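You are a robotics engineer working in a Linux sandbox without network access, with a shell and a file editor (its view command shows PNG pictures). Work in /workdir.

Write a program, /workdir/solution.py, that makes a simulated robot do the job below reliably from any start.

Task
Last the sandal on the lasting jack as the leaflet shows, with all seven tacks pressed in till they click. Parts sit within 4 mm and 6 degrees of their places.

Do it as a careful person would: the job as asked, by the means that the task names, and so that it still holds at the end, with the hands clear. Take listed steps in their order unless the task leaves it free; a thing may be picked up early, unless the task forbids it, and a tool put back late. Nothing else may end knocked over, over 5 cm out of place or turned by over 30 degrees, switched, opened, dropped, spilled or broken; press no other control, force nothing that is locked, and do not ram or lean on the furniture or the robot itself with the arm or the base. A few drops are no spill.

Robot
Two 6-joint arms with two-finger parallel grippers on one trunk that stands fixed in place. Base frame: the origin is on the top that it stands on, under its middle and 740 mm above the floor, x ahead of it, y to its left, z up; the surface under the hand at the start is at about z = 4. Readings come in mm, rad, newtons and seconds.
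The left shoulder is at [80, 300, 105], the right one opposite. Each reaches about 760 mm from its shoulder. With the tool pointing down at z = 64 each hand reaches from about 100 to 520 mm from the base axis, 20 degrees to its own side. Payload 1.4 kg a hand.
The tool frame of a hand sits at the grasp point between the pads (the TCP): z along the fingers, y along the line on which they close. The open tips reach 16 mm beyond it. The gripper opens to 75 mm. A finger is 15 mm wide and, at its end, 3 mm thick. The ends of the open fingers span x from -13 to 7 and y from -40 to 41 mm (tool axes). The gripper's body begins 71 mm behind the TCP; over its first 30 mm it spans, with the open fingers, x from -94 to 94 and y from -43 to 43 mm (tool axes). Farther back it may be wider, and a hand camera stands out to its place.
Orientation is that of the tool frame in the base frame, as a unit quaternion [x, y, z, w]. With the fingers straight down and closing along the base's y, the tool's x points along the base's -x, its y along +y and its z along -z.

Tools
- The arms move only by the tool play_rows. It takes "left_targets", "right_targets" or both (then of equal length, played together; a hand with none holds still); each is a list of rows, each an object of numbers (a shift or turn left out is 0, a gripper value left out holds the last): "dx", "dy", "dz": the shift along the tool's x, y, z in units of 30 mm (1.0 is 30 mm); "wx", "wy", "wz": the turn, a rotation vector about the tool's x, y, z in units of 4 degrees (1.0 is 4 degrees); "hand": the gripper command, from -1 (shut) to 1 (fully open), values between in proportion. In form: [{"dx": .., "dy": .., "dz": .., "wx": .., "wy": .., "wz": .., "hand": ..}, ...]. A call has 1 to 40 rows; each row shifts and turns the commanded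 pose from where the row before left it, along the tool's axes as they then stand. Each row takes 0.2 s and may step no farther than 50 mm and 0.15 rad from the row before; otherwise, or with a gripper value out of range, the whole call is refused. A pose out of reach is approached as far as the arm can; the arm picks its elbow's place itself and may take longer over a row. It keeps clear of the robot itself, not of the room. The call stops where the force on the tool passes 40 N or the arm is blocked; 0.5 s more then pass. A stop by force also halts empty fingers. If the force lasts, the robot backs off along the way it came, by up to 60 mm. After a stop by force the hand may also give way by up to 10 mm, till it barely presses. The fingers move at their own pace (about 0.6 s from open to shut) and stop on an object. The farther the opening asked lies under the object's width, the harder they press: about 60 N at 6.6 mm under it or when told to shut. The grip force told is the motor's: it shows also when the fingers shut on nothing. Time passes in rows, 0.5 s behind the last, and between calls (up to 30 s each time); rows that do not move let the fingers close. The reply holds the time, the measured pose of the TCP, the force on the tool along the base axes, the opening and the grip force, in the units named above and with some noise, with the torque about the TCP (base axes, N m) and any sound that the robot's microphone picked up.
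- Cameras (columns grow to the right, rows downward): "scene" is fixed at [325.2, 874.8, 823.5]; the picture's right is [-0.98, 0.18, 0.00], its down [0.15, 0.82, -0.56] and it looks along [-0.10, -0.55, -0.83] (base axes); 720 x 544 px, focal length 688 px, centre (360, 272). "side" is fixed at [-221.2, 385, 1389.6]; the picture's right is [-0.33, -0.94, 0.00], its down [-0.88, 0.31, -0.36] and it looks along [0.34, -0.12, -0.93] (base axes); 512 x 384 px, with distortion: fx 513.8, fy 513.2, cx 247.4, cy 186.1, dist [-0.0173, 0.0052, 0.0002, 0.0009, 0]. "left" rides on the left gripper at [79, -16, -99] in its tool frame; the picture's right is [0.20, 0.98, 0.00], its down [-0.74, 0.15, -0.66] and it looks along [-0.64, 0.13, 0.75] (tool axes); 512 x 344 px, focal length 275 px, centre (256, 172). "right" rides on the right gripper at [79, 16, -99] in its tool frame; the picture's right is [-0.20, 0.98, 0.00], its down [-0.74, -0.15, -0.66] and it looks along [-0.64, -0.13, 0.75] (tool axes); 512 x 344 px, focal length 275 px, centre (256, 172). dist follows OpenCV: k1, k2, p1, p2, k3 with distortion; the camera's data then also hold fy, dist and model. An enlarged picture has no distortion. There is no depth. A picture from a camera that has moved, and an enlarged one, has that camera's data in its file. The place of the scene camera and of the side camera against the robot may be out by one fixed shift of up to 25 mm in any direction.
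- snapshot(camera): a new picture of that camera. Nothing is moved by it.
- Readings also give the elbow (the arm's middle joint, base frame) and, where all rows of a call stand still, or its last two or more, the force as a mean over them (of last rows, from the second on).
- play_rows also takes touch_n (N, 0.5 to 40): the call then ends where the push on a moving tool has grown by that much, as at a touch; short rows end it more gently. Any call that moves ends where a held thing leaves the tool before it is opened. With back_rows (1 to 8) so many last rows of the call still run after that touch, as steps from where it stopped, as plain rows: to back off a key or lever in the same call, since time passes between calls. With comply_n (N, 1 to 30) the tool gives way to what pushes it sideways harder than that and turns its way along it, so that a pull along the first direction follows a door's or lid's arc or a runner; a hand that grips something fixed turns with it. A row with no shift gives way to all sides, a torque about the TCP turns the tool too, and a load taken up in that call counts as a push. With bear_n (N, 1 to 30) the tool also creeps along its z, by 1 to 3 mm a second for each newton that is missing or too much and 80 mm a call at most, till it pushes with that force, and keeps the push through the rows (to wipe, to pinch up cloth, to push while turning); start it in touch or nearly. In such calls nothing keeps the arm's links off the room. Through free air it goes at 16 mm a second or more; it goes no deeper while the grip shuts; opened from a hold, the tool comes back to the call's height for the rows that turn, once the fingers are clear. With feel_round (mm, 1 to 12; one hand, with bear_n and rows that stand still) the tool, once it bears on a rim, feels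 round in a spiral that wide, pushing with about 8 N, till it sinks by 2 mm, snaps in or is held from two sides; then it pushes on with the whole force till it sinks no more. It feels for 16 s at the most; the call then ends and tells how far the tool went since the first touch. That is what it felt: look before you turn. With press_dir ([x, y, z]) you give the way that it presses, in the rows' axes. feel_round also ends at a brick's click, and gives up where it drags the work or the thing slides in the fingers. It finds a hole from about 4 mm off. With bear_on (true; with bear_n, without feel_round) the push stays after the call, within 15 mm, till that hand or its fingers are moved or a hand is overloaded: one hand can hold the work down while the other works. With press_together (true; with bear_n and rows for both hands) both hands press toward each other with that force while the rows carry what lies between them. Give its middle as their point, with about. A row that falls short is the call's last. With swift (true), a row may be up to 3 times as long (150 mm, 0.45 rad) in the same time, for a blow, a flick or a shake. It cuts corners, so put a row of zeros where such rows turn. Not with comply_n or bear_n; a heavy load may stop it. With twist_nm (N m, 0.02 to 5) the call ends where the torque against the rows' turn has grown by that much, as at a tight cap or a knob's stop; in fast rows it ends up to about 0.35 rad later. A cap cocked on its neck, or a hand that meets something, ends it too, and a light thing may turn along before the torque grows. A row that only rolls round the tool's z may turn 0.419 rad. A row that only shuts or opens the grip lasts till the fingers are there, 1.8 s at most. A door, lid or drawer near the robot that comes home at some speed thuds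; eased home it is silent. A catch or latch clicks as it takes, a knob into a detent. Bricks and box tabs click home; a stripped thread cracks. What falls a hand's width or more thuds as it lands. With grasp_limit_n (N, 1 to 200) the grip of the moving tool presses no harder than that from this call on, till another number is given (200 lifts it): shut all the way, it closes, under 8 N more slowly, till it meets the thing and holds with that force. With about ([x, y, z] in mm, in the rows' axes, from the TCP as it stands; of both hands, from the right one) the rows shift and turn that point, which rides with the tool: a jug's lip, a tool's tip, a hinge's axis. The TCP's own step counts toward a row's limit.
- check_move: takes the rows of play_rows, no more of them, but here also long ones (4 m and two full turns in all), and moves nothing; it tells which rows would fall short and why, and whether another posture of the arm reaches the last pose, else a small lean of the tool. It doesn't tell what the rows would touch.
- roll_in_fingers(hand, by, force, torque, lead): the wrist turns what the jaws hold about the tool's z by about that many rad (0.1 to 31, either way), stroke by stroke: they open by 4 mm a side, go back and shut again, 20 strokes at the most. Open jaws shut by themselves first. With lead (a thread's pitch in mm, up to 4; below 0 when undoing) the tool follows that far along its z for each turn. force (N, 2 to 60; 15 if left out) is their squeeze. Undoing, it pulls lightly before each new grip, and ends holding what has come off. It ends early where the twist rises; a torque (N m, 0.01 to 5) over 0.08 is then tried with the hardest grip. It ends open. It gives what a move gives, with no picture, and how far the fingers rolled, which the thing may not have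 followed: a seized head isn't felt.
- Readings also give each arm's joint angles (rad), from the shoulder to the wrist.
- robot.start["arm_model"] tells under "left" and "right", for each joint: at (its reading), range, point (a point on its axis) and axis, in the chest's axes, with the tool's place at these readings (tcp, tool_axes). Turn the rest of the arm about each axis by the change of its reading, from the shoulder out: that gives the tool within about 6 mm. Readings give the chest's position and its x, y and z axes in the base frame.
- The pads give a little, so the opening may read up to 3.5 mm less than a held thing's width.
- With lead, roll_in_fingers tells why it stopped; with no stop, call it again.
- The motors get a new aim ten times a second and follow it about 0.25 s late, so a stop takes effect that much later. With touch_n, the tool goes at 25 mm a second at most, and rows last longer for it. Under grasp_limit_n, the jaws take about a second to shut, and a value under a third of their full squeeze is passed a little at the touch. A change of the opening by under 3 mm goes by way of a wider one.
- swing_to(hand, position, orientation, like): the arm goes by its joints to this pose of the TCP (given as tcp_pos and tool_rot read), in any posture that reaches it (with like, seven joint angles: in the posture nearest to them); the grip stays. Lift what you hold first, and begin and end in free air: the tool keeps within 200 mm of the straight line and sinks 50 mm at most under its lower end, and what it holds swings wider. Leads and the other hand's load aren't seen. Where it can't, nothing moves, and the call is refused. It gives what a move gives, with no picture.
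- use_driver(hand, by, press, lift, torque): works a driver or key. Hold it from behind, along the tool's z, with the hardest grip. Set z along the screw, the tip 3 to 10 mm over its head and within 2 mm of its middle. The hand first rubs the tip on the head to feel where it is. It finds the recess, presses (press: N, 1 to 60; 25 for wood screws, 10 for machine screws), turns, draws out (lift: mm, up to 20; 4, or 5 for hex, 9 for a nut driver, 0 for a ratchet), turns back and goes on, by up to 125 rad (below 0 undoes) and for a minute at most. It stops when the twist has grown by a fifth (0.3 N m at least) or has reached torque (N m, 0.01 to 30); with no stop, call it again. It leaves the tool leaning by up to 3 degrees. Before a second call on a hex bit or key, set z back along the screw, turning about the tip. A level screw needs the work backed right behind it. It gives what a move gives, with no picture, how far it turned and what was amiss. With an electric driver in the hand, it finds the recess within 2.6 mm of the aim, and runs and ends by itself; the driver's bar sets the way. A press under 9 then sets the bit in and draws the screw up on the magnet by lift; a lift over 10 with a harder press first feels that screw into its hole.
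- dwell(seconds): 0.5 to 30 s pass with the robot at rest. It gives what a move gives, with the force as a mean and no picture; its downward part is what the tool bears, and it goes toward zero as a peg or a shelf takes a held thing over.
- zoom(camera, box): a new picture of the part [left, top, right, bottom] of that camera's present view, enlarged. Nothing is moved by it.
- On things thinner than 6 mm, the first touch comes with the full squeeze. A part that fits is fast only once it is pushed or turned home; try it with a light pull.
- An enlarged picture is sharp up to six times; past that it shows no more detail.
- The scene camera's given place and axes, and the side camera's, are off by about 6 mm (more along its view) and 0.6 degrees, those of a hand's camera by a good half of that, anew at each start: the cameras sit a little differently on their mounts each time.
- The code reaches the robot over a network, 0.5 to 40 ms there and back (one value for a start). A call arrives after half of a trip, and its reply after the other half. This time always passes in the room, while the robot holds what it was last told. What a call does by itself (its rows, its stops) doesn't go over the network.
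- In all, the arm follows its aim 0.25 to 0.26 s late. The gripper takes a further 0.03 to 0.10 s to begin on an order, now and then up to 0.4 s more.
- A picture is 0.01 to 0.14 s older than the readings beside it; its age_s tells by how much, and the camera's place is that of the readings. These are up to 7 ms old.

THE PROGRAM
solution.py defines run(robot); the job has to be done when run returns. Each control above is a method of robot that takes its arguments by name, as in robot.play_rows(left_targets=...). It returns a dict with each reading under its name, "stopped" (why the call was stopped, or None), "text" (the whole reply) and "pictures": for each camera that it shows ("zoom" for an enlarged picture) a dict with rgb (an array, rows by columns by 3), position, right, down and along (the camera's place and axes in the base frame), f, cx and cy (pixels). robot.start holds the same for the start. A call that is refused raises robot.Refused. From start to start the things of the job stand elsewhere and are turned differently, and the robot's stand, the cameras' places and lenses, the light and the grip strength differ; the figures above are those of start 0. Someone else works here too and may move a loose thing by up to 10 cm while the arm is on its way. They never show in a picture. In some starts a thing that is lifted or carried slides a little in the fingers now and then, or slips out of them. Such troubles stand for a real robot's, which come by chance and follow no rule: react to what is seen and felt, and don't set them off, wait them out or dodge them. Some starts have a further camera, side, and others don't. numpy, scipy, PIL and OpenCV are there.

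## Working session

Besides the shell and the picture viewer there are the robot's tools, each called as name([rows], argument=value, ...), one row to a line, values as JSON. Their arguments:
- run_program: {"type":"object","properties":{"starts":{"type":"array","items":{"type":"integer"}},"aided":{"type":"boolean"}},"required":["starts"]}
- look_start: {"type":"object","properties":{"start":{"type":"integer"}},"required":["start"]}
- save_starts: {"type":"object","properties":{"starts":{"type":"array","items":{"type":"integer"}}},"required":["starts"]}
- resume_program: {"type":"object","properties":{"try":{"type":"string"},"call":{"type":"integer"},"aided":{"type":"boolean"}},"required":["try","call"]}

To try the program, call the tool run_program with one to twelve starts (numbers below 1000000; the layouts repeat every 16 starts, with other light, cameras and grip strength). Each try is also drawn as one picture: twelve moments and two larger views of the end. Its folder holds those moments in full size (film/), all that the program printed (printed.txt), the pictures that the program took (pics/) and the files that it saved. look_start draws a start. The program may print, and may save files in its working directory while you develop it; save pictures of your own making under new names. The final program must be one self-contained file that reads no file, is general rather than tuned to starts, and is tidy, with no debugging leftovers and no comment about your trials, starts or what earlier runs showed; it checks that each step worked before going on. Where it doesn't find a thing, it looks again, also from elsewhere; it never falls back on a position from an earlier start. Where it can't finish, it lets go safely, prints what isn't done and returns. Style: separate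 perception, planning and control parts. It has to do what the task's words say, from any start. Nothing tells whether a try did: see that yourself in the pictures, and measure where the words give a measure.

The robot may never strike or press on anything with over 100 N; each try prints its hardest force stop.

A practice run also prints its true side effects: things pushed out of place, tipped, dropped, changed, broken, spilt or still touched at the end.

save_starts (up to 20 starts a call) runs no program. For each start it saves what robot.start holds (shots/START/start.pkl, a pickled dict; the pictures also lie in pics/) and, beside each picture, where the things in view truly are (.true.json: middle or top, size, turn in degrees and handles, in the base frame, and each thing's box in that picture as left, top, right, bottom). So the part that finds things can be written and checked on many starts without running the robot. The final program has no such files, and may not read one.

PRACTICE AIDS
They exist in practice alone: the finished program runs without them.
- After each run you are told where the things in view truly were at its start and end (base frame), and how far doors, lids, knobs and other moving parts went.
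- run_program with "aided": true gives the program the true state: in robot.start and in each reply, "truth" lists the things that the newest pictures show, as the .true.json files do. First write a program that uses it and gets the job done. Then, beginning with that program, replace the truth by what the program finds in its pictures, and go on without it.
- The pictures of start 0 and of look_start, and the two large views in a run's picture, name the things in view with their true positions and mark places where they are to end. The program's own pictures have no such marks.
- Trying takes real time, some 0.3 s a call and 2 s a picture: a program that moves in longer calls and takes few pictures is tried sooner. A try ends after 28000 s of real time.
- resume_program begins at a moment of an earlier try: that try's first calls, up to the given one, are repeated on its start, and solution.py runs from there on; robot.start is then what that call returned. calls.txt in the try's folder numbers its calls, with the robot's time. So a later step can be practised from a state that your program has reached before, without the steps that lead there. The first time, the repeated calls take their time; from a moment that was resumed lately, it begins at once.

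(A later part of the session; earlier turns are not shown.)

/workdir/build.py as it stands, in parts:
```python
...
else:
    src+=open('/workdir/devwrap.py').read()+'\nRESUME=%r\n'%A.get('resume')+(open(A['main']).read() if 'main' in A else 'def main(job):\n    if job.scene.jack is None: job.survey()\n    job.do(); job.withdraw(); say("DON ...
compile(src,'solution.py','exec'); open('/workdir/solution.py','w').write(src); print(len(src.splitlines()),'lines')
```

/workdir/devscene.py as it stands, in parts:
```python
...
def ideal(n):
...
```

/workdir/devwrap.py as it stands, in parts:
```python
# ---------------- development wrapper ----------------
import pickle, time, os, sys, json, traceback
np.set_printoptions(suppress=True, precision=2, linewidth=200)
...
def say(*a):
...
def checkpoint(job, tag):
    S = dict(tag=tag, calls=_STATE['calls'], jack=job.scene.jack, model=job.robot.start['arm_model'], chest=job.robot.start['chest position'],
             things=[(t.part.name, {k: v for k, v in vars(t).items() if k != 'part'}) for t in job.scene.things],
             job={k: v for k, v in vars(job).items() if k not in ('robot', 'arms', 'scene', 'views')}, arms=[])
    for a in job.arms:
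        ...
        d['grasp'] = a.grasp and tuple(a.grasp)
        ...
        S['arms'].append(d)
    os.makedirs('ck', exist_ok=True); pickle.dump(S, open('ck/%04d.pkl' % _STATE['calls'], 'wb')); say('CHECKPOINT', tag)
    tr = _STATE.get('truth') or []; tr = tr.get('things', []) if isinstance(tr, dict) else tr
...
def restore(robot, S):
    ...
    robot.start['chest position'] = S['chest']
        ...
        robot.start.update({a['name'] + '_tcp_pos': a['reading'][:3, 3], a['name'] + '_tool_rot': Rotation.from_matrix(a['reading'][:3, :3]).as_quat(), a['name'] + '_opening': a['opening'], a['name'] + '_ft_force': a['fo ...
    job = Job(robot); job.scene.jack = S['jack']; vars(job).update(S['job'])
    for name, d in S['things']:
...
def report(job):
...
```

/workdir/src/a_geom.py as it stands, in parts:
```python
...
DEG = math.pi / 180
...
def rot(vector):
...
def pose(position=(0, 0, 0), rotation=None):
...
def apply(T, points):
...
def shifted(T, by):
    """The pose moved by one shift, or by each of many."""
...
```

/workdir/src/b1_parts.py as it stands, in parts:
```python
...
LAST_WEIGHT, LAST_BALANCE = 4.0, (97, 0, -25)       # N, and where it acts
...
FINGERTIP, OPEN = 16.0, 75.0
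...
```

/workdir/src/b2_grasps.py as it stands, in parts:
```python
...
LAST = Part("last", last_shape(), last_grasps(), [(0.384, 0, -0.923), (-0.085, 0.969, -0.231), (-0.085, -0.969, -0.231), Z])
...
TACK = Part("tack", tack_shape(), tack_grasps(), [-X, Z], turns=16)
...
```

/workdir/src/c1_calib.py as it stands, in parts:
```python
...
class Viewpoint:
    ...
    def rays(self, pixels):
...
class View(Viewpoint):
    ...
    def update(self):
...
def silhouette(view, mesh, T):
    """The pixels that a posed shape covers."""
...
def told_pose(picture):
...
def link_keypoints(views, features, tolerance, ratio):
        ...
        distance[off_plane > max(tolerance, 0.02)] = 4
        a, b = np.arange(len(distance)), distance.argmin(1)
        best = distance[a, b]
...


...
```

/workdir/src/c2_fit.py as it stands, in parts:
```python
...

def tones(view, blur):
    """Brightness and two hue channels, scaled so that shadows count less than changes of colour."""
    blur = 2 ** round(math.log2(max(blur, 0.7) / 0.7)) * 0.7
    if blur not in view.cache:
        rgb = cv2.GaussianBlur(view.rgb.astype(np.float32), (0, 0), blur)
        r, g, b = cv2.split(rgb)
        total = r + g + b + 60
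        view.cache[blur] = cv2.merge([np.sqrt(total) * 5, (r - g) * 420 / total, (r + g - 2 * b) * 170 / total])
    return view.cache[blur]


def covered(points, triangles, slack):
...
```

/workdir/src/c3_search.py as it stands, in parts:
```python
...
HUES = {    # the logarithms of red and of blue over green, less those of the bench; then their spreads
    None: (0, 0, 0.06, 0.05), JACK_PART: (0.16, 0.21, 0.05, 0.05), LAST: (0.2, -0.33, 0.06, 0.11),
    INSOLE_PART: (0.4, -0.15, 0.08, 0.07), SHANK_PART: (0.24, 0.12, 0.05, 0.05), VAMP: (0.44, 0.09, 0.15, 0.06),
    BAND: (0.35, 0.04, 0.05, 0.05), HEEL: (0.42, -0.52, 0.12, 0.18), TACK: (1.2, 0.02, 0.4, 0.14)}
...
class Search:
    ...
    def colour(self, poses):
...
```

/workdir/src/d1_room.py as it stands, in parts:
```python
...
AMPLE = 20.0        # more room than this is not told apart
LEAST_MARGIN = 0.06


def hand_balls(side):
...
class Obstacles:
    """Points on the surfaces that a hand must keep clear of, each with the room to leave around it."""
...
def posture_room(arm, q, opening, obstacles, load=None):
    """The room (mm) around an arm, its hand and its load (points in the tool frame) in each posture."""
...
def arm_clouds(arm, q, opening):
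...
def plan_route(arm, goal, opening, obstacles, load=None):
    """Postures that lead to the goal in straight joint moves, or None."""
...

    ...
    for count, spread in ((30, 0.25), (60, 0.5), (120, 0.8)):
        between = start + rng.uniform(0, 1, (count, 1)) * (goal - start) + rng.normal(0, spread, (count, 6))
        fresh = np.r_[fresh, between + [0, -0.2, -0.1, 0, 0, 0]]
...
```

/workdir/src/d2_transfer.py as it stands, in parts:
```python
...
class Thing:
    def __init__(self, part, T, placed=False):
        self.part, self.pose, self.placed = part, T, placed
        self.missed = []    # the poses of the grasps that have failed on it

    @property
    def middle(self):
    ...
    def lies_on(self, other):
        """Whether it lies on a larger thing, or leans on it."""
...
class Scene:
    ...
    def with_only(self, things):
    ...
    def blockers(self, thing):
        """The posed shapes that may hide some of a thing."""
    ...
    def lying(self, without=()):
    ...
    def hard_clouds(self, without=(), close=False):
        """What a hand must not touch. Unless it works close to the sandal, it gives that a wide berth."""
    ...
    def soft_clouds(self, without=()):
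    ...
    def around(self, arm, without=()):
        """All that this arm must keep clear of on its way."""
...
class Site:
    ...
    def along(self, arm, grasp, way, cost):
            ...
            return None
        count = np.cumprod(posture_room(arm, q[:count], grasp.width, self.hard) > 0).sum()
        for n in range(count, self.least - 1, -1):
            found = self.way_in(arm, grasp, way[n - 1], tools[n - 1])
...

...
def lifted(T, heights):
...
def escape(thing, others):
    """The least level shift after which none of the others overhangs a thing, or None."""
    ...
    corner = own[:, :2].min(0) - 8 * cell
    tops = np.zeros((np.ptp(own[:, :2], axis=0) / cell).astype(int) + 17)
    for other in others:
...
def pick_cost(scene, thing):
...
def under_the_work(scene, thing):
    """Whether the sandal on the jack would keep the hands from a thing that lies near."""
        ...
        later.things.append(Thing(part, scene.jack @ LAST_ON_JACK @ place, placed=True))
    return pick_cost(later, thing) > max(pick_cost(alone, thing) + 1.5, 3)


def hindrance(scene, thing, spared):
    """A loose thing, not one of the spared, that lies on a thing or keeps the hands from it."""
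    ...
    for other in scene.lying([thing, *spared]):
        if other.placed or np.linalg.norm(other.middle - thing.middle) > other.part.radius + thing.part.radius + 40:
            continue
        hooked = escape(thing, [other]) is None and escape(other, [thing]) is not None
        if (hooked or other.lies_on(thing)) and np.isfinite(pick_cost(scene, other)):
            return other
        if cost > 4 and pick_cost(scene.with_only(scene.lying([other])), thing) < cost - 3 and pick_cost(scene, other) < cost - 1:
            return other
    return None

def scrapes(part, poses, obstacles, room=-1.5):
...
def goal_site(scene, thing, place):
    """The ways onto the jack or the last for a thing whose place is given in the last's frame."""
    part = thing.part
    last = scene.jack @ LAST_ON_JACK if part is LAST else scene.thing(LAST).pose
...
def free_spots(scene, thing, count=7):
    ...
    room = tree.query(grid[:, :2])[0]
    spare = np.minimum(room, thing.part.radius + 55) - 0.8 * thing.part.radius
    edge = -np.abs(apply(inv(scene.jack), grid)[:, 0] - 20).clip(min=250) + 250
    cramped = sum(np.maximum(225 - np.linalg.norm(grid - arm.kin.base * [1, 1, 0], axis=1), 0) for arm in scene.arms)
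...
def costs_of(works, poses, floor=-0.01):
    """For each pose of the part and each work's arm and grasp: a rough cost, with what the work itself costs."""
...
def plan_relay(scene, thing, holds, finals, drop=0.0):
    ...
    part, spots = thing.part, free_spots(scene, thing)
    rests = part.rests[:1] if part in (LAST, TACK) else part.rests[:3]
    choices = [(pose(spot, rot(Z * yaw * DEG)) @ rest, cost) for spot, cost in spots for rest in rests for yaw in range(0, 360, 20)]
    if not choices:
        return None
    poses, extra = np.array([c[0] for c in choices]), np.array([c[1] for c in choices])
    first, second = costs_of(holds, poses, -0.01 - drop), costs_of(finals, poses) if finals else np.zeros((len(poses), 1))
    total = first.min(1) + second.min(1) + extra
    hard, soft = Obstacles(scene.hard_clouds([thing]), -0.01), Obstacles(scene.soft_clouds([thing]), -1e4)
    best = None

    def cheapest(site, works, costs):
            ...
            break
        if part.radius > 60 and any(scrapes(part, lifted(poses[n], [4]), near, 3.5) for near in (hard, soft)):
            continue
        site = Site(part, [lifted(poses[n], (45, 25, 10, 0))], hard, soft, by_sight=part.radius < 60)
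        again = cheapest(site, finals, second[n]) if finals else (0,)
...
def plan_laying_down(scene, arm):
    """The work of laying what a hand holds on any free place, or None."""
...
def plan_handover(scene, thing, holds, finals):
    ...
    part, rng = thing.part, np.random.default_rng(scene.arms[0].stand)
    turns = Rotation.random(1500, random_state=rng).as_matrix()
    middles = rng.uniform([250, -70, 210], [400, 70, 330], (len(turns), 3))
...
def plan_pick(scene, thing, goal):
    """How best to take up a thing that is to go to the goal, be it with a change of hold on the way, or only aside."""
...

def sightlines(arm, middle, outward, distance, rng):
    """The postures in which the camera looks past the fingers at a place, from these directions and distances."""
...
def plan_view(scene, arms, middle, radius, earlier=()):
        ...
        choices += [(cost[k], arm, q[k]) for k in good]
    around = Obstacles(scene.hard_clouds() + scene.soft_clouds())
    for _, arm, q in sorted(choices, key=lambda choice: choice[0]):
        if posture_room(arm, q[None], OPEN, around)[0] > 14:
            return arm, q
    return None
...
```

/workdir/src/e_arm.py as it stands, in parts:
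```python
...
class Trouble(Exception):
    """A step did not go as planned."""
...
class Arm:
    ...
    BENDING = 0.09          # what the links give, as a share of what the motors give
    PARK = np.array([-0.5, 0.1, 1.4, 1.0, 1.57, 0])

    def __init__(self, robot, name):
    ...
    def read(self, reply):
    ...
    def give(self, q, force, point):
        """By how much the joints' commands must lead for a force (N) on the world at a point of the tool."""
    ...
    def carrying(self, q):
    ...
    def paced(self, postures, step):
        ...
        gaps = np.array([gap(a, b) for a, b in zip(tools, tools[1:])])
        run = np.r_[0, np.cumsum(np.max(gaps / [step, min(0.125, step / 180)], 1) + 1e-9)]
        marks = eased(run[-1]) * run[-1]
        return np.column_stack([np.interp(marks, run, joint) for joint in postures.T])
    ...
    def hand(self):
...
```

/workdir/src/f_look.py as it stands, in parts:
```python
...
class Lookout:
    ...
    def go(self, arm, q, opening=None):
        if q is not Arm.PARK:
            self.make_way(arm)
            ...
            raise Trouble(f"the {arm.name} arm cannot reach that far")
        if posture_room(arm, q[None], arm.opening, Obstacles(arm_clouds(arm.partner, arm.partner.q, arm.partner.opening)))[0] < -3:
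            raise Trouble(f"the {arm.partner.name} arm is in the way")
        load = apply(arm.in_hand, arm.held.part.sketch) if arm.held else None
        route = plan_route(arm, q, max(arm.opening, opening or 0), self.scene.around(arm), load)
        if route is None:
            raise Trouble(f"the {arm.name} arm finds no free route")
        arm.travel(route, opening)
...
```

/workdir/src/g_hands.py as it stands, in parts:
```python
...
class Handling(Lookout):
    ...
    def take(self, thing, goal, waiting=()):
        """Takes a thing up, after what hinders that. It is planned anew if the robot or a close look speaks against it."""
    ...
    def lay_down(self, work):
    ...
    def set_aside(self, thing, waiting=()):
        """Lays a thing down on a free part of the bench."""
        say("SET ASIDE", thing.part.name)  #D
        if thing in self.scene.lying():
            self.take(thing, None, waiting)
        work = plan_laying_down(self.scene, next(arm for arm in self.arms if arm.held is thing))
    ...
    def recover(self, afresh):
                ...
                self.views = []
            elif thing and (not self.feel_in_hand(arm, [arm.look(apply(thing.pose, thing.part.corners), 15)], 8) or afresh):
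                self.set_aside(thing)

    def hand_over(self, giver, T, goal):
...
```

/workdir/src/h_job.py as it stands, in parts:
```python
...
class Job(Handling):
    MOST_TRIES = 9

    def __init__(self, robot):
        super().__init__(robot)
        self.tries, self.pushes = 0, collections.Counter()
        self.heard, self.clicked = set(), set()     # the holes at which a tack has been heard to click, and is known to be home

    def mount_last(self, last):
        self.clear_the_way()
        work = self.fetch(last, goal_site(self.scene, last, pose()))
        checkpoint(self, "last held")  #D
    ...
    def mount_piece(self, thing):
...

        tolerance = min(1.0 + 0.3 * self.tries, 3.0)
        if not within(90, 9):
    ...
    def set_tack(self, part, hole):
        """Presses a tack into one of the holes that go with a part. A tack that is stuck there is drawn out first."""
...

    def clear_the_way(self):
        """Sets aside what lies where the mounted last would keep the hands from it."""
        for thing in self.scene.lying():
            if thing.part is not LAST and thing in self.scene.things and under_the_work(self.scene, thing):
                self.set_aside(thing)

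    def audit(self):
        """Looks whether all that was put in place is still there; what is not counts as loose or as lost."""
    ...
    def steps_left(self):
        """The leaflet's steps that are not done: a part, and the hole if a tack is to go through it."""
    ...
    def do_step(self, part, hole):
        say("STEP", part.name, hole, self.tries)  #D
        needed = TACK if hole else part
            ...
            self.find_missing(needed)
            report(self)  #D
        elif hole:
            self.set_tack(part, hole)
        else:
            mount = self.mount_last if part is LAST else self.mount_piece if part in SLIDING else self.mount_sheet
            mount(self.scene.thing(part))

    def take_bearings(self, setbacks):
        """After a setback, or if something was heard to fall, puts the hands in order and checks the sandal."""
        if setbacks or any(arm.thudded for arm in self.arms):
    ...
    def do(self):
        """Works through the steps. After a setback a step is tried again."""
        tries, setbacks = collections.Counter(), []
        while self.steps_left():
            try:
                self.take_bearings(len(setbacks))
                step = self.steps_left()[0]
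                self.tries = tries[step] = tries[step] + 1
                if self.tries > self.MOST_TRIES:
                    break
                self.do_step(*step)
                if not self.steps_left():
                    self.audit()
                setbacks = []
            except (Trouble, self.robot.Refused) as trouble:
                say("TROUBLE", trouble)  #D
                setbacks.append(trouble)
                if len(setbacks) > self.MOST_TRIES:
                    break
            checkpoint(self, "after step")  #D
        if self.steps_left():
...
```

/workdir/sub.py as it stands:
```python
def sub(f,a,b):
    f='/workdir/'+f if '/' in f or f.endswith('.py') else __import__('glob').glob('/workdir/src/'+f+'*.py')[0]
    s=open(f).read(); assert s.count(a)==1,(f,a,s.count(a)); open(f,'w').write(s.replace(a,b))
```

```bash
cd /workdir && grep -n "cache" src/*.py | grep -v "^src/d" | cut -c1-150; sed -n '/^def likeness/,/^def shade/p' src/c3_search.py | head -70; sed -n '/^class Part/,/^def /p' src/b2_grasps.py
```

```text
src/b1_parts.py:129:@functools.lru_cache(64)
src/b1_parts.py:138:@functools.lru_cache(64)
src/b2_grasps.py:124:    @functools.cached_property
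src/b2_grasps.py:128:    @functools.cached_property
src/b2_grasps.py:134:    @functools.cached_property
src/c1_calib.py:87:        self.rgb, self.told, self.cache = picture["rgb"], told_pose(picture), {}
src/c1_calib.py:110:    if ("hand", border) not in view.cache:
src/c1_calib.py:112:        view.cache["hand", border] = cv2.distanceTransform((~mask).astype(np.uint8), cv2.DIST_L2, 3) < border * view.f / 100
src/c1_calib.py:113:    return view.cache["hand", border]
src/c2_fit.py:10:    if blur not in view.cache:
src/c2_fit.py:14:        view.cache[blur] = cv2.merge([np.sqrt(total) * 5, (r - g) * 420 / total, (r + g - 2 * b) * 170 / total])
src/c2_fit.py:15:    return view.cache[blur]
src/c3_search.py:16:    if "hues" not in view.cache:
src/c3_search.py:18:        view.cache["hues"] = light[..., [0, 2]] - light[..., 1:2]
src/c3_search.py:19:    return view.cache["hues"]
src/c3_search.py:32:    if ("like", part) not in view.cache:
src/c3_search.py:35:        view.cache["like", part] = (1 / (1 + (off / 2.5) ** 2)).astype(np.float16)
src/c3_search.py:36:    return view.cache["like", part].astype(np.float32)
src/c3_search.py:41:    if "sight" not in view.cache:
src/c3_search.py:43:        view.cache["sight"] = (view.rays(pixels)[..., 2] < -0.25) & ~hand_mask(view, 2.0)
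src/c3_search.py:44:    return view.cache["sight"]
src/c3_search.py:51:        if (mesh, T.tobytes()) not in view.cache:
src/c3_search.py:52:            view.cache[mesh, T.tobytes()] = cv2.dilate(silhouette(view, mesh, T).astype(np.uint8), np.ones((7, 7))) == 0
src/c3_search.py:53:        sight = sight & view.cache[mesh, T.tobytes()]
src/c3_search.py:113:    if ("edges", level) not in view.cache:
src/c3_search.py:120:        view.cache["edges", level] = np.pad(field, ((1, 1), (1, 1), (0, 0))).view(np.complex64)[..., 0]
src/c3_search.py:121:    return view.cache["edges", level]
def likeness(view, part):
    """For each pixel, how like a part's colour it is (0 to 1); None stands for the bench."""
    if ("like", part) not in view.cache:
        hue = np.float32(HUES[part])
        off = (((hues(view) - view.calibration.bench_hue - hue[:2]) / hue[2:]) ** 2).sum(2)
        view.cache["like", part] = (1 / (1 + (off / 2.5) ** 2)).astype(np.float16)
    return view.cache["like", part].astype(np.float32)


def open_sight(view):
    """The pixels that look down past the hand."""
    if "sight" not in view.cache:
        pixels = np.stack(np.meshgrid(*map(np.arange, view.size)), -1)
        view.cache["sight"] = (view.rays(pixels)[..., 2] < -0.25) & ~hand_mask(view, 2.0)
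    return view.cache["sight"]


def sight_past(view, ignored):
    """The pixels in open sight that none of these posed shapes covers."""
    sight = open_sight(view)
    for mesh, T in ignored:
        if (mesh, T.tobytes()) not in view.cache:
            view.cache[mesh, T.tobytes()] = cv2.dilate(silhouette(view, mesh, T).astype(np.uint8), np.ones((7, 7))) == 0
        sight = sight & view.cache[mesh, T.tobytes()]
    return sight


class Block:
    """A grid of points in space, along the axes of a frame."""

    def __init__(self, frame, low, high, cell):
        self.frame = frame @ pose(low) @ np.diag(np.r_[np.broadcast_to(cell, 3), 1])
        self.shape, self.cell = np.ceil((np.array(high) - low) / cell).astype(int) + 1, np.min(cell)

    def spread(self, view, image):
        """A picture's values at the points (z, y, x)."""
        lens = np.array([[view.f, 0, view.centre[0]], [0, view.f, view.centre[1]], [0, 0, 1]])
        P = lens @ (inv(view.pose) @ self.frame)[:3]
        return np.array([cv2.warpPerspective(image, np.c_[P[:, :2], P[:, 3] + z * P[:, 2]], self.shape[:2].tolist(),
                                             flags=cv2.INTER_LINEAR | cv2.WARP_INVERSE_MAP) for z in range(self.shape[2])])

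    def votes(self, views, part, ignored):
        """How far the pictures agree that each point has a part's colour (1), another's (-0.25) or the bench's (-1)."""
        total = 0
        for view in views:
            vote = 1.25 * likeness(view, part) - 0.25 - 0.75 * likeness(view, None)
            total = total + self.spread(view, cv2.merge([vote, np.ones_like(vote)]) * sight_past(view, ignored)[..., None])
        return total[..., 0] / (total[..., 1] + 0.5)

    def at(self, values, points):
        index = np.clip(apply(np.linalg.inv(self.frame), points) + 0.5, 0, self.shape - 1).astype(int)
        return values[index[..., 2], index[..., 1], index[..., 0]]

    def points(self):
        return apply(self.frame, np.moveaxis(np.indices(self.shape[::-1])[::-1], 0, -1))


def blobs(part, views, ignored, block, count):
    """The places where the pictures agree best on a spot of a part's colour and about its size."""
    size = {TACK: 3, SHANK_PART: 6, VAMP: 18, BAND: 10, HEEL: 12}.get(part, 22) / block.cell
    votes, points = np.maximum(block.votes(views, part, ignored), 0), block.points()
    score = np.array([cv2.GaussianBlur(v, (0, 0), size) - 0.8 * cv2.GaussianBlur(v, (0, 0), 3 * size) for v in votes])
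    places = []
    while len(places) < count and score.max() > 0.02:
        places.append(points[np.unravel_index(score.argmax(), score.shape)])
        score[:, np.linalg.norm(points[0, ..., :2] - places[-1][:2], axis=-1) < max(0.8 * part.radius, 16)] = 0
    return places


def best_views(views, middle, radius, count):
class Part:
    """A kind of part. Its rests are the poses in which it lies still with its middle over the origin."""

    def __init__(self, name, mesh, grasps, downs, turns=1):
        self.name, self.mesh, self.grasps = name, mesh, grasps
        self.turns = [pose(rotation=rot(Z * 2 * math.pi * k / turns)) for k in range(turns)]
        self.centre = (mesh.points.min(0) + mesh.points.max(0)) / 2
        self.radius = np.linalg.norm(mesh.points - self.centre, axis=1).max()
        self.hull = ConvexHull(mesh.points)
        self.corners = mesh.points[self.hull.vertices]
        self.rests = [self.resting(down) for down in downs]

    def resting(self, down):
        faces = self.hull.equations[:, :3]
        down = faces[np.argmax(faces @ unit(down))]
        T = inv(frame_zy(self.centre, -down, Y if abs(down[1]) < 0.7 else Z))
        return shifted(T, -Z * apply(T, self.corners)[:, 2].min())

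    def middle(self, T):
        return apply(T, self.centre)

    def cloud(self):
        return self.mesh.surface(np.clip(self.radius / 30, 1.6, 3.0))

    def tinted(self):
        """Some points of the surface that have the part's colour."""
        points = self.cloud[self.cloud[:, 2] > 0.5] if self.name == "tack" else self.cloud
        return points[np.random.default_rng(0).permutation(len(points))[:90]]

    def sketch(self):
        """Few points that stand for the part while it is carried."""
        return self.mesh.surface(np.clip(self.radius / 5, 5, 16))


LAST = Part("last", last_shape(), last_grasps(), [(0.384, 0, -0.923), (-0.085, 0.969, -0.231), (-0.085, -0.969, -0.231), Z])
INSOLE_PART = Part("insole", insole_shape(), insole_grasps(), [-Z])
SHANK_PART = Part("shank", shank_shape(), shank_grasps(), [-Z], turns=2)
VAMP = Part("vamp strap", strap_shape(VAMP_RIMS, 27), strap_grasps(VAMP_RIMS), [(0.417, 0, -0.909), X, -X, Z])
BAND = Part("toe band", strap_shape(BAND_RIMS, 24), strap_grasps(BAND_RIMS), [(0.234, 0, -0.972), X, -X, Z])
HEEL = Part("heel piece", heel_shape(), heel_grasps(), [-Z, Z])
TACK = Part("tack", tack_shape(), tack_grasps(), [-X, Z], turns=16)
JACK_PART = Part("jack", JACK, [], [-Z])
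PARTS, SLIDING = [LAST, INSOLE_PART, SHANK_PART, VAMP, BAND, HEEL, TACK], (VAMP, BAND, HEEL)

PLACES = {LAST: pose(), INSOLE_PART: pose([0, 0, INSOLE]), SHANK_PART: pose([86, 0, INSOLE + SHANK]),
          VAMP: pose([140, 0, TAB_TOP]), BAND: pose([185, 0, TAB_TOP]), HEEL: pose([34, 0, TAB_TOP])}
```

```bash
cd /workdir && sed -n 80,116p src/c1_calib.py; sed -n 12,30p src/c3_search.py; sed -n 108,123p src/c3_search.py; grep -n "default_rng" src/*.py | cut -c1-170
```

```text
class View(Viewpoint):
    """One picture of a hand's camera. Pictures of one stand were taken without a move between them."""

    def __init__(self, picture, calibration, heading, hand, beside=None):
        super().__init__(picture, np.eye(4), hand, beside)
        self.rgb, self.told, self.cache = picture["rgb"], told_pose(picture), {}
        self.calibration, self.heading, self.stand = calibration, heading, hand.stand
        self.update()

    def update(self):
        cal = self.calibration
        self.q = cal.kin.inverse(cal.kin.level @ self.told @ inv(cal.told_mount))
        self.hand = self.hand._replace(tool=cal.tool(self.q, self.heading))
        self.pose = self.hand.tool @ cal.mount()


def silhouette(view, mesh, T):
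    """The pixels that a posed shape covers."""
    mask = np.zeros(view.rgb.shape[:2], np.uint8)
    corners = apply(inv(view.pose) @ T, mesh.points)[mesh.faces]
    corners = corners[(corners[:, :, 2] > 5).all(1)]
    for triangle in (8 * (view.f * corners[..., :2] / corners[..., 2:] + view.centre)).clip(-1e5, 1e5).astype(np.int32):
        cv2.fillConvexPoly(mask, triangle, 1, shift=3)
    return mask > 0


def hand_mask(view, border=1.0):
    """The pixels that the hand and its load cover, with a border of about so many mm."""
    if ("hand", border) not in view.cache:
        mask = np.any([silhouette(view, mesh, T) for mesh, T in view.blockers()], 0)
        view.cache["hand", border] = cv2.distanceTransform((~mask).astype(np.uint8), cv2.DIST_L2, 3) < border * view.f / 100
    return view.cache["hand", border]


def told_pose(picture):
SURE = 0.8      # the merit of a fit that needs no further look


def hues(view):
    if "hues" not in view.cache:
        light = np.log(cv2.GaussianBlur(view.rgb.astype(np.float32), (0, 0), 0.6) + 4)
        view.cache["hues"] = light[..., [0, 2]] - light[..., 1:2]
    return view.cache["hues"]


def bench_hue(views):
    """The commonest green in one camera's pictures."""
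    samples = np.concatenate([hues(v)[::3, ::3][~hand_mask(v)[::3, ::3]] for v in views])
    counts, reds, blues = np.histogram2d(*samples.T, bins=60, range=((-0.7, -0.1), (-0.5, 0.1)))
    r, b = np.unravel_index(ndimage.gaussian_filter(counts, 2).argmax(), counts.shape)
    return np.median(samples[np.abs(samples - [reds[r], blues[b]]).max(1) < 0.06], 0)


def likeness(view, part):


def edge_field(view, pixels):
    """The edges of a picture, spread over about so many pixels; each as a number whose angle is twice its direction."""
    level = 2 ** (round(2 * math.log2(max(pixels, 1.0))) / 2)
    if ("edges", level) not in view.cache:
        blur = max(level / 3, 0.7)
        image = tones(view, blur)
        gx, gy = (cv2.Sobel(image, cv2.CV_32F, *order, scale=max(blur, 1.0) ** 0.7 / 8) for order in ((1, 0), (0, 1)))
        xx, xy, yy = ((a * b).sum(2) for a, b in ((gx, gx), (gx, gy), (gy, gy)))
        weight = ~hand_mask(view) / (xx + yy + 2.5 ** 2)
        field = cv2.GaussianBlur(cv2.merge([(xx - yy) * weight, 2 * xy * weight]), (0, 0), 0.6 * level)
        view.cache["edges", level] = np.pad(field, ((1, 1), (1, 1), (0, 0))).view(np.complex64)[..., 0]
    return view.cache["edges", level]


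src/b2_grasps.py:132:        return points[np.random.default_rng(0).permutation(len(points))[:90]]
src/c3_search.py:172:        part, rng, count = self.part, np.random.default_rng(0), 2500
src/d1_room.py:159:    rng, start = np.random.default_rng(arm.stand), arm.q
src/d2_transfer.py:523:    part, rng = thing.part, np.random.default_rng(scene.arms[0].stand)
src/d2_transfer.py:604:    rng, count, choices = np.random.default_rng(sum(arm.stand for arm in arms)), 1500, []
src/d2_transfer.py:627:    rng, count, worker = np.random.default_rng(arm.stand), 6000, arm.partner
```

```bash
cd /workdir && python - <<'E'
from sub import sub
sub('c1_','''self.rgb, self.told, self.cache = picture["rgb"], told_pose(picture), {}''','''self.rgb, self.told = picture["rgb"], told_pose(picture)''')
sub('c1_','''def hand_mask(view, border=1.0):''','''@functools.lru_cache(64)
def hand_mask(view, border=1.0):''')
sub('c1_','''    if ("hand", border) not in view.cache:
        mask = np.any([silhouette(view, mesh, T) for mesh, T in view.blockers()], 0)
        view.cache["hand", border] = cv2.distanceTransform((~mask).astype(np.uint8), cv2.DIST_L2, 3) < border * view.f / 100
    return view.cache["hand", border]
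''','''    mask = np.any([silhouette(view, mesh, T) for mesh, T in view.blockers()], 0)
    return cv2.distanceTransform((~mask).astype(np.uint8), cv2.DIST_L2, 3) < border * view.f / 100
''')
sub('c2_','''def tones(view, blur):
    """Brightness and two hue channels, scaled so that shadows count less than changes of colour."""
    blur = 2 ** round(math.log2(max(blur, 0.7) / 0.7)) * 0.7
    if blur not in view.cache:
        rgb = cv2.GaussianBlur(view.rgb.astype(np.float32), (0, 0), blur)
        r, g, b = cv2.split(rgb)
        total = r + g + b + 60
        view.cache[blur] = cv2.merge([np.sqrt(total) * 5, (r - g) * 420 / total, (r + g - 2 * b) * 170 / total])
    return view.cache[blur]
''','''def tones(view, blur):
    """Brightness and two hue channels, scaled so that shadows count less than changes of colour."""
    return blurred_tones(view, 2 ** round(math.log2(max(blur, 0.7) / 0.7)) * 0.7)


@functools.lru_cache(16)
def blurred_tones(view, blur):
    r, g, b = cv2.split(cv2.GaussianBlur(view.rgb.astype(np.float32), (0, 0), blur))
    total = r + g + b + 60
    return cv2.merge([np.sqrt(total) * 5, (r - g) * 420 / total, (r + g - 2 * b) * 170 / total])
''')
sub('c3_','''def hues(view):
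    if "hues" not in view.cache:
        light = np.log(cv2.GaussianBlur(view.rgb.astype(np.float32), (0, 0), 0.6) + 4)
        view.cache["hues"] = light[..., [0, 2]] - light[..., 1:2]
    return view.cache["hues"]
''','''@functools.lru_cache(4)
def hues(view):
    light = np.log(cv2.GaussianBlur(view.rgb.astype(np.float32), (0, 0), 0.6) + 4)
    return light[..., [0, 2]] - light[..., 1:2]
''')
sub('c3_','''def likeness(view, part):''','''@functools.lru_cache(90)
def likeness(view, part):''')
sub('c3_','''    if ("like", part) not in view.cache:
        hue = np.float32(HUES[part])
        off = (((hues(view) - view.calibration.bench_hue - hue[:2]) / hue[2:]) ** 2).sum(2)
        view.cache["like", part] = (1 / (1 + (off / 2.5) ** 2)).astype(np.float16)
    return view.cache["like", part].astype(np.float32)
''','''    hue = np.float32(HUES[part])
    off = (((hues(view) - np.float32(view.calibration.bench_hue) - hue[:2]) / hue[2:]) ** 2).sum(2)
    return 1 / (1 + (off / 2.5) ** 2)
''')
sub('c3_','''def open_sight(view):
    """The pixels that look down past the hand."""
    if "sight" not in view.cache:
        pixels = np.stack(np.meshgrid(*map(np.arange, view.size)), -1)
        view.cache["sight"] = (view.rays(pixels)[..., 2] < -0.25) & ~hand_mask(view, 2.0)
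    return view.cache["sight"]
''','''@functools.lru_cache(64)
def open_sight(view):
    """The pixels that look down past the hand."""
    pixels = np.stack(np.meshgrid(*map(np.arange, view.size)), -1)
    return (view.rays(pixels)[..., 2] < -0.25) & ~hand_mask(view, 2.0)


@functools.lru_cache(600)
def packed_cover(view, mesh, packed_pose):
    cover = silhouette(view, mesh, np.reshape(packed_pose, (4, 4)))
    return np.packbits(cv2.dilate(cover.astype(np.uint8), np.ones((7, 7))), 1)
''')
sub('c3_','''    sight = open_sight(view)
    for mesh, T in ignored:
        if (mesh, T.tobytes()) not in view.cache:
            view.cache[mesh, T.tobytes()] = cv2.dilate(silhouette(view, mesh, T).astype(np.uint8), np.ones((7, 7))) == 0
        sight = sight & view.cache[mesh, T.tobytes()]
    return sight
''','''    cover = np.bitwise_or.reduce([packed_cover(view, mesh, tuple(T.flat)) for mesh, T in ignored])
    return open_sight(view) & (np.unpackbits(cover, 1, view.rgb.shape[1]) == 0)
''')
sub('c3_','''    level = 2 ** (round(2 * math.log2(max(pixels, 1.0))) / 2)
    if ("edges", level) not in view.cache:
        blur = max(level / 3, 0.7)
        image = tones(view, blur)
        gx, gy = (cv2.Sobel(image, cv2.CV_32F, *order, scale=max(blur, 1.0) ** 0.7 / 8) for order in ((1, 0), (0, 1)))
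        xx, xy, yy = ((a * b).sum(2) for a, b in ((gx, gx), (gx, gy), (gy, gy)))
        weight = ~hand_mask(view) / (xx + yy + 2.5 ** 2)
        field = cv2.GaussianBlur(cv2.merge([(xx - yy) * weight, 2 * xy * weight]), (0, 0), 0.6 * level)
        view.cache["edges", level] = np.pad(field, ((1, 1), (1, 1), (0, 0))).view(np.complex64)[..., 0]
    return view.cache["edges", level]
''','''    return spread_edges(view, 2 ** (round(2 * math.log2(max(pixels, 1.0))) / 2))


@functools.lru_cache(20)
def spread_edges(view, level):
    blur = max(level / 3, 0.7)
    image = tones(view, blur)
    gx, gy = (cv2.Sobel(image, cv2.CV_32F, *order, scale=max(blur, 1.0) ** 0.7 / 8) for order in ((1, 0), (0, 1)))
    xx, xy, yy = ((a * b).sum(2) for a, b in ((gx, gx), (gx, gy), (gy, gy)))
    weight = ~hand_mask(view) / (xx + yy + 2.5 ** 2)
    field = cv2.GaussianBlur(cv2.merge([(xx - yy) * weight, 2 * xy * weight]), (0, 0), 0.6 * level)
    return np.pad(field, ((1, 1), (1, 1), (0, 0))).view(np.complex64)[..., 0]
''')
# one source of chance for the planners
sub('d1_','LEAST_MARGIN = 0.06\n','LEAST_MARGIN = 0.06\nCHANCE = np.random.default_rng(0)\n')
sub('d1_','    rng, start = np.random.default_rng(arm.stand), arm.q\n','    start = arm.q\n')
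sub('d1_','rng.uniform(0, 1, (count, 1)) * (goal - start) + rng.normal','CHANCE.uniform(0, 1, (count, 1)) * (goal - start) + CHANCE.normal')
s=open('src/d2_transfer.py').read()
s=s.replace("part, rng = thing.part, np.random.default_rng(scene.arms[0].stand)","part = thing.part").replace("rng, count, choices = np.random.default_rng(sum(arm.stand for arm in arms)), 1500, []","count, choices = 1500, []").replace("rng, count, worker = np.random.default_rng(arm.stand), 6000, arm.partner","count, worker = 6000, arm.partner").replace("distance, rng)","distance)").replace("random_state=rng","random_state=CHANCE").replace("rng.","CHANCE.")
open('src/d2_transfer.py','w').write(s)
sub('d2_','''    tops = np.zeros((np.ptp(own[:, :2], axis=0) / cell).astype(int) + 17)''','''    tops = np.full((np.ptp(own[:, :2], axis=0) / cell).astype(int) + 17, -np.inf)''')
sub('d2_','''    around = Obstacles(scene.hard_clouds() + scene.soft_clouds())
    for _, arm, q in sorted(choices, key=lambda choice: choice[0]):
        if posture_room(arm, q[None], OPEN, around)[0] > 14:
''','''    around = {arm: Obstacles(scene.hard_clouds() + scene.soft_clouds() + arm_clouds(arm.partner, PARK, OPEN)) for arm in arms}
    for _, arm, q in sorted(choices, key=lambda choice: choice[0]):
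        if posture_room(arm, q[None], OPEN, around[arm])[0] > 14:
''')
sub('d1_','CHANCE = np','PARK = np.array([-0.5, 0.1, 1.4, 1.0, 1.57, 0])\nCHANCE = np')
sub('e_','    PARK = np.array([-0.5, 0.1, 1.4, 1.0, 1.57, 0])\n','')
s=open('src/f_look.py').read().replace('Arm.PARK','PARK'); open('src/f_look.py','w').write(s)
sub('f_','''        if posture_room(arm, q[None], arm.opening, Obstacles(arm_clouds(arm.partner, arm.partner.q, arm.partner.opening)))[0] < -3:
            raise Trouble(f"the {arm.partner.name} arm is in the way")
        load = apply(arm.in_hand, arm.held.part.sketch) if arm.held else None
        route = plan_route(arm, q, max(arm.opening, opening or 0), self.scene.around(arm), load)
        if route is None:
            raise''','''        other, load = arm.partner, apply(arm.in_hand, arm.held.part.sketch) if arm.held else None
        free = posture_room(arm, q[None], arm.opening, Obstacles(arm_clouds(other, other.q, other.opening)))[0] > -3
        route = free and plan_route(arm, q, max(arm.opening, opening or 0), self.scene.around(arm), load)
        if not route:
            arm.barred += [q] * (q is not PARK)
            raise''')
sub('e_','''        run = np.r_[0, np.cumsum(np.max(gaps / [step, min(0.125, step / 180)], 1) + 1e-9)]
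''','''        strain = np.abs([self.carrying(q) for q in postures[::-6]]).max(0)
        turns = np.abs(np.diff(postures, axis=0)) / np.maximum(0.8 * (self.MOST_LEAD - strain) - 0.015, 0.02)
        run = np.r_[0, np.cumsum(np.c_[gaps / [step, min(0.125, step / 180)], turns].max(1) + 1e-9)]
''')
sub('d2_','''        count = np.cumprod(posture_room(arm, q[:count], grasp.width, self.hard) > 0).sum()
''','''        if self.part is LAST:
            cost += 25 * max(np.abs(arm.give(q[0], LAST_WEIGHT * Z, apply(inv(grasp.pose), LAST_BALANCE))).max() - 0.07, 0)
        count = np.cumprod(posture_room(arm, q[:count], grasp.width, self.hard) > 0).sum()
''')
# laying down
sub('d2_','''    spare = np.minimum(room, thing.part.radius + 55) - 0.8 * thing.part.radius
''','''    need = min(0.8 * thing.part.radius, 45)
    spare = np.minimum(room, thing.part.radius + 55) - need
''')
sub('d2_','''    rests = part.rests[:1] if part in (LAST, TACK) else part.rests[:3]
    choices = [(pose(spot, rot(Z * yaw * DEG)) @ rest, cost) for spot, cost in spots for rest in rests for yaw in range(0, 360, 20)]
    if not choices:
        return None
    poses, extra = np.array([c[0] for c in choices]), np.array([c[1] for c in choices])
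    first, second = costs_of(holds, poses, -0.01 - drop), costs_of(finals, poses) if finals else np.zeros((len(poses), 1))
    total = first.min(1) + second.min(1) + extra
    hard, soft = Obstacles(scene.hard_clouds([thing]), -0.01), Obstacles(scene.soft_clouds([thing]), -1e4)
    best = None
''','''    rests = [(rest, 0) for rest in (part.rests[:1] if part in (LAST, TACK) else part.rests[:3])]
    if not finals and part.radius < 60:
        rests.append((shifted(thing.pose, -np.r_[thing.middle[:2], thing.lowest]), 4))
    choices = [(pose(spot, rot(Z * yaw * DEG)) @ rest, cost + unsteady)
               for spot, cost in spots for rest, unsteady in rests for yaw in range(0, 360, 20)]
    hard, soft = Obstacles(scene.hard_clouds([thing]), -0.01), Obstacles(scene.soft_clouds([thing]), -1e4)
    if part.radius > 60:
        choices = [(T, cost) for T, cost in choices if not any(scrapes(part, lifted(T, [4]), near, 3.5) for near in (hard, soft))]
    if not choices:
        return None
    poses, extra = np.array([c[0] for c in choices]), np.array([c[1] for c in choices])
    first, second = costs_of(holds, poses, -0.01 - drop), costs_of(finals, poses) if finals else np.zeros((len(poses), 1))
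    total, best = first.min(1) + second.min(1) + extra, None
''')
sub('d2_','''        if part.radius > 60 and any(scrapes(part, lifted(poses[n], [4]), near, 3.5) for near in (hard, soft)):
            continue
''','')
sub('d2_','''        self.missed = []    # the poses of the grasps that have failed on it
''','''        self.missed = []    # the poses of the grasps that have failed on it
        self.asides = 0     # how often it was to be set aside
''')
sub('d2_','''    return pick_cost(later, thing) > max(pick_cost(alone, thing) + 1.5, 3)
''','''    return thing.asides < 3 and pick_cost(later, thing) > max(pick_cost(alone, thing) + 1.5, 3)
''')
sub('d2_','''        if other.placed or np.linalg.norm(other.middle - thing.middle) > other.part.radius + thing.part.radius + 40:
            continue
        hooked = escape(thing, [other]) is None and escape(other, [thing]) is not None
        if (hooked or other.lies_on(thing)) and np.isfinite(pick_cost(scene, other)):
            return other
        if cost > 4 and pick_cost(scene.with_only(scene.lying([other])), thing) < cost - 3 and pick_cost(scene, other) < cost - 1:
            return other
''','''        if other.placed or other.asides > 2 or np.linalg.norm(other.middle - thing.middle) > other.part.radius + thing.part.radius + 40:
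            continue
        hinders = other.lies_on(thing) or escape(thing, [other]) is None and escape(other, [thing]) is not None
        if cost > 4 and not hinders:
            hinders = pick_cost(scene.with_only(scene.lying([other])), thing) < cost - 3 and pick_cost(scene, other) < cost - 1
        if hinders and plan_pick(scene, other, None):
            return other
''')
sub('g_','''        if thing in self.scene.lying():
            self.take(thing, None, waiting)''','''        thing.asides += 1
        if thing in self.scene.lying():
            self.take(thing, None, waiting)''')
sub('g_','''15)], 8) or afresh):
                self.set_aside(thing)''','''15)], 8) or afresh):
                if work := plan_laying_down(self.scene, arm):
                    self.lay_down(work)''')
sub('h_','''        self.clear_the_way()
''','')
sub('h_','''    def clear_the_way(self):
        """Sets aside what lies where the mounted last would keep the hands from it."""
        for thing in self.scene.lying():
            if thing.part is not LAST and thing in self.scene.things and under_the_work(self.scene, thing):
                self.set_aside(thing)
''','''    def clear_the_way(self):
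        """Sets aside what lies where the mounted last would keep the hands from it."""
        for thing in self.scene.lying():
            if thing.part is not LAST and thing in self.scene.things and under_the_work(self.scene, thing):
                self.set_aside(thing)
        self.cleared = True
''')
sub('h_','''        self.tries, self.pushes = 0, collections.Counter()
''','''        self.tries, self.pushes, self.cleared = collections.Counter(), collections.Counter(), False
''')
sub('h_','''min(1.0 + 0.3 * self.tries, 3.0)''','''min(1.0 + 0.3 * self.tries[thing.part, None], 3.0)''')
sub('h_','''        say("STEP", part.name, hole, self.tries)  #D''','''        say("STEP", part.name, hole, self.tries[part, hole])  #D''')
sub('h_','''            report(self)  #D
        elif hole:
            self.set_tack(part, hole)
        else:
            mount =''','''            report(self)  #D
        elif not self.cleared:
            self.clear_the_way()
        elif hole:
            self.tries[part, hole] += 1
            self.set_tack(part, hole)
        else:
            self.tries[part, hole] += 1
            mount =''')
sub('h_','''        tries, setbacks = collections.Counter(), []
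        while self.steps_left():
            try:
                self.take_bearings(len(setbacks))
                step = self.steps_left()[0]
                self.tries = tries[step] = tries[step] + 1
                if self.tries > self.MOST_TRIES:
                    break
                self.do_step(*step)
''','''        setbacks = []
        while self.steps_left() and max(len(setbacks), self.tries[self.steps_left()[0]]) < self.MOST_TRIES:
            try:
                self.take_bearings(len(setbacks))
                self.do_step(*self.steps_left()[0])
''')
sub('h_','''                if len(setbacks) > self.MOST_TRIES:
                    break
''','')
sub('h_','MOST_TRIES = 9','MOST_TRIES = 12')
w=open('devwrap.py').read()
w=w.replace("import pickle, time,","import resource, pickle, time,").replace("say('CHECKPOINT', tag)","say('CHECKPOINT', tag, resource.getrusage(0).ru_maxrss // 1024, 'MB')")
w=w.replace("job={k: v for k, v in vars(job).items() if k not in ('robot', 'arms', 'scene', 'views')}","job={k: v for k, v in vars(job).items() if k not in ('robot', 'arms', 'scene', 'views', 'tries', 'sought')}")
w=w.replace("vars(job).update(S['job'])","vars(job).update({k: v for k, v in S['job'].items() if k not in ('tries', 'sought')})")
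open('devwrap.py','w').write(w)
E
grep -n "Arm.PARK\|\.cache\|rng" src/*.py dev*.py t_*.py | cut -c1-140; python build.py; grep -n "sight_past" src/*.py | cut -c1-160; cat devscene.py | head -40
```

```text
src/b2_grasps.py:124:    @functools.cached_property
src/b2_grasps.py:128:    @functools.cached_property
src/b2_grasps.py:132:        return points[np.random.default_rng(0).permutation(len(points))[:90]]
src/b2_grasps.py:134:    @functools.cached_property
src/c3_search.py:173:        part, rng, count = self.part, np.random.default_rng(0), 2500
src/c3_search.py:174:        poses = shifted(np.eye(4), self.middle + rng.normal(0, self.spread / 2, (count, 3)))
src/c3_search.py:175:        poses[:, :3, :3] = Rotation.random(count, random_state=rng).as_matrix()
src/c3_search.py:179:            tried = shifted(poses, rng.normal(0, 0.6 * size * part.radius, (len(poses), 3)))
src/c3_search.py:180:            tried[:, :3, :3] = Rotation.from_rotvec(rng.normal(0, size, (len(poses), 3))).as_matrix() @ poses[:, :3, :3
src/d1_room.py:10:CHANCE = np.random.default_rng(0)
t_search.py:11:        if 'hand' not in v.cache: v.cache['hand']=hand_mask(v)
t_search.py:12:        q=np.round(p[ok]).astype(int); share=(~v.cache['hand'][q[:,1],q[:,0]]).sum()/6
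3460 lines
src/c3_search.py:50:def sight_past(view, ignored):
src/c3_search.py:75:            total = total + self.spread(view, cv2.merge([vote, np.ones_like(vote)]) * sight_past(view, ignored)[..., None])
from dev import *
import dev
from t_search import levelled
dev.say=dev.checkpoint=dev.draw=dev.report=lambda *a,**k:None
def scene_of(n):
    job,V,F=levelled(n)
    for p,t,T,sup,c in F:
        if p in PARTS: job.scene.things.append(Thing(p,T)); job.scene.things[-1].truth=t; job.scene.things[-1].sup=sup; job.scene.things[-1].c=c
    for a in job.arms: a.parked=True
    return job
def why(s,t):
    site=pick_site(s,t); out=collections.Counter()
    for arm in s.arms:
        site.bounds(arm); R=site.rough[arm]
        for w,k in zip(*np.nonzero(np.isfinite(R))):
            g=site.grasps[k]; way=site.ways[w]; tools=shifted(way@g.pose,-2.5*g.touching*way[:,:3,:3]@g.approach); q=arm.kin.inverse(tools)
            if arm.margin(q).min()<=LEAST_MARGIN: out['reach']+=1; continue
            hr=site.hard.hand_room(tools,g.width,arm.balls).min(); pr=posture_room(arm,q,g.width,site.hard).min()
            if hr<=0: out['hand']+=1
            elif pr<=0: out['links']+=1
            else: out['wayin' if not site.way_in(arm,g,way[-1],tools[-1]) else 'ok']+=1
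    return dict(out)
def plan_map(s,marks=(),sc=0.8):
    im=np.full((int(700*sc),int(1100*sc),3),255,np.uint8)
    def put(P,c):
        u=((650-P[:,1])*sc).astype(int); v=((640-P[:,0])*sc).astype(int); k=(u>=0)&(u<im.shape[1])&(v>=0)&(v<im.shape[0]); im[v[k],u[k]]=c
    for P,_ in s.robot+[(apply(s.jack,p),0) for p,_ in furniture_clouds()]: put(P[P[:,2]<110],(170,170,170))
    col={LAST:(0,120,0),INSOLE_PART:(200,150,50),SHANK_PART:(0,0,255),VAMP:(255,0,255),BAND:(0,160,160),HEEL:(180,180,0),TACK:(255,0,0)}
    for t in s.things: put(t.cloud,col[t.part])
    for t in marks: cv2.circle(im,(int((650-t.middle[1])*sc),int((640-t.middle[0])*sc)),16,(0,0,0),1)
    return im
def ideal(n):
    job=scene_of(n); s=job.scene
    for t in s.things:
        if t.part is TACK:
            if t.truth['tilt']==90:
                a=t.pose[:3,2]*[1,1,0]; t.pose=frame_zy([0,0,0],unit(a),np.cross(Z,unit(a))); t.pose=shifted(t.pose,t.c*[1,1,0]+Z*t.truth['centre'][2]-t.middle)
            else: t.pose=shifted(t.pose,t.c*[1,1,0]+Z*t.truth['centre'][2]-t.middle)
    return job
def later_of(s,t):
```

```bash
cd /workdir && sed -i "s/        if 'hand' not in v.cache: v.cache\['hand'\]=hand_mask(v)//; s/v.cache\['hand'\]/hand_mask(v)/" t_search.py && cat > t_dry.py <<'E'
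from devscene import *
import resource
for n in map(int,sys.argv[1:]):
    job=ideal(n); s=job.scene; t0=time.process_time(); out=[]
    for a in job.arms: a.q_read=PARK.copy()
    for t in s.things:
        u=t.part is not LAST and under_the_work(s,t); h=hindrance(s,t,[t])
        if u or h: out.append('%s%s%s%s'%(t.part.name[:4],t.middle[:2].round().astype(int),(' under:'+str(bool(plan_pick(s,t,None))))*bool(u),' hind:'+h.part.name[:4] if h else ''))
    print(n,'%.0fs'%(time.process_time()-t0),resource.getrusage(0).ru_maxrss//1024,'MB',len(s.things),'; '.join(out),flush=True)
E
(python t_dry.py 0 1 2 3 4 5 6 7 > /tmp/o1 2>&1 & python t_dry.py 8 9 10 11 12 13 14 15 > /tmp/o2 2>&1; wait); cat /tmp/o1 /tmp/o2 | cut -c1-330
```

```text
0 7s 126 MB 9 vamp[180 233] under:True; toe [206 130] under:True; tack[153 206] hind:vamp
1 30s 139 MB 12 shan[ 261 -134] under:True; tack[295 176] under:True; tack[455 151] hind:last; tack[178 -73] under:True
2 11s 139 MB 13 vamp[371  81] hind:last; tack[516 158] hind:last
3 25s 142 MB 13 inso[ 416 -142] hind:shan; tack[369  32] under:True; tack[288 -81] under:True
4 58s 144 MB 12 tack[234  19] under:True; tack[223  92] under:True; tack[317  84] under:True; tack[331  13] under:True; tack[269  -6] under:True
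5 31s 145 MB 13 tack[238 -95] under:True
6 30s 145 MB 13 shan[330  -8] under:True; vamp[ 293 -107] under:True hind:toe ; tack[487  43] hind:last; tack[342 123] under:True
7 46s 145 MB 13 last[ 458 -117] hind:inso; inso[ 401 -135] hind:vamp; heel[169  28] under:True
8 33s 135 MB 13 shan[443 -85] hind:inso; vamp[ 314 -129] under:True; tack[193  13] under:True; tack[361  26] under:True
9 5s 135 MB 10 shan[366 -75] hind:inso
10 70s 141 MB 13 inso[ 417 -131] hind:shan; vamp[ 272 -110] under:True hind:tack; tack[326 -72] under:True; tack[ 278 -127] under:True; tack[294 -60] under:True hind:vamp
11 31s 142 MB 13 inso[ 411 -164] hind:vamp; vamp[357 -87] under:True; tack[233 -83] under:True; tack[ 306 -183] under:True
12 49s 144 MB 13 shan[416  39] under:True; tack[ 249 -111] under:True; tack[311 126] under:True
13 6s 144 MB 12 inso[417 -35] hind:shan; tack[360 146] under:True
14 10s 144 MB 13 inso[ 421 -135] hind:shan; shan[ 447 -215] hind:inso; toe [ 329 -129] under:True
15 24s 147 MB 13 inso[ 410 -132] hind:shan; shan[ 395 -142] under:True; tack[276 138] under:True; tack[ 283 -149] under:True; tack[366   3] under:True
```

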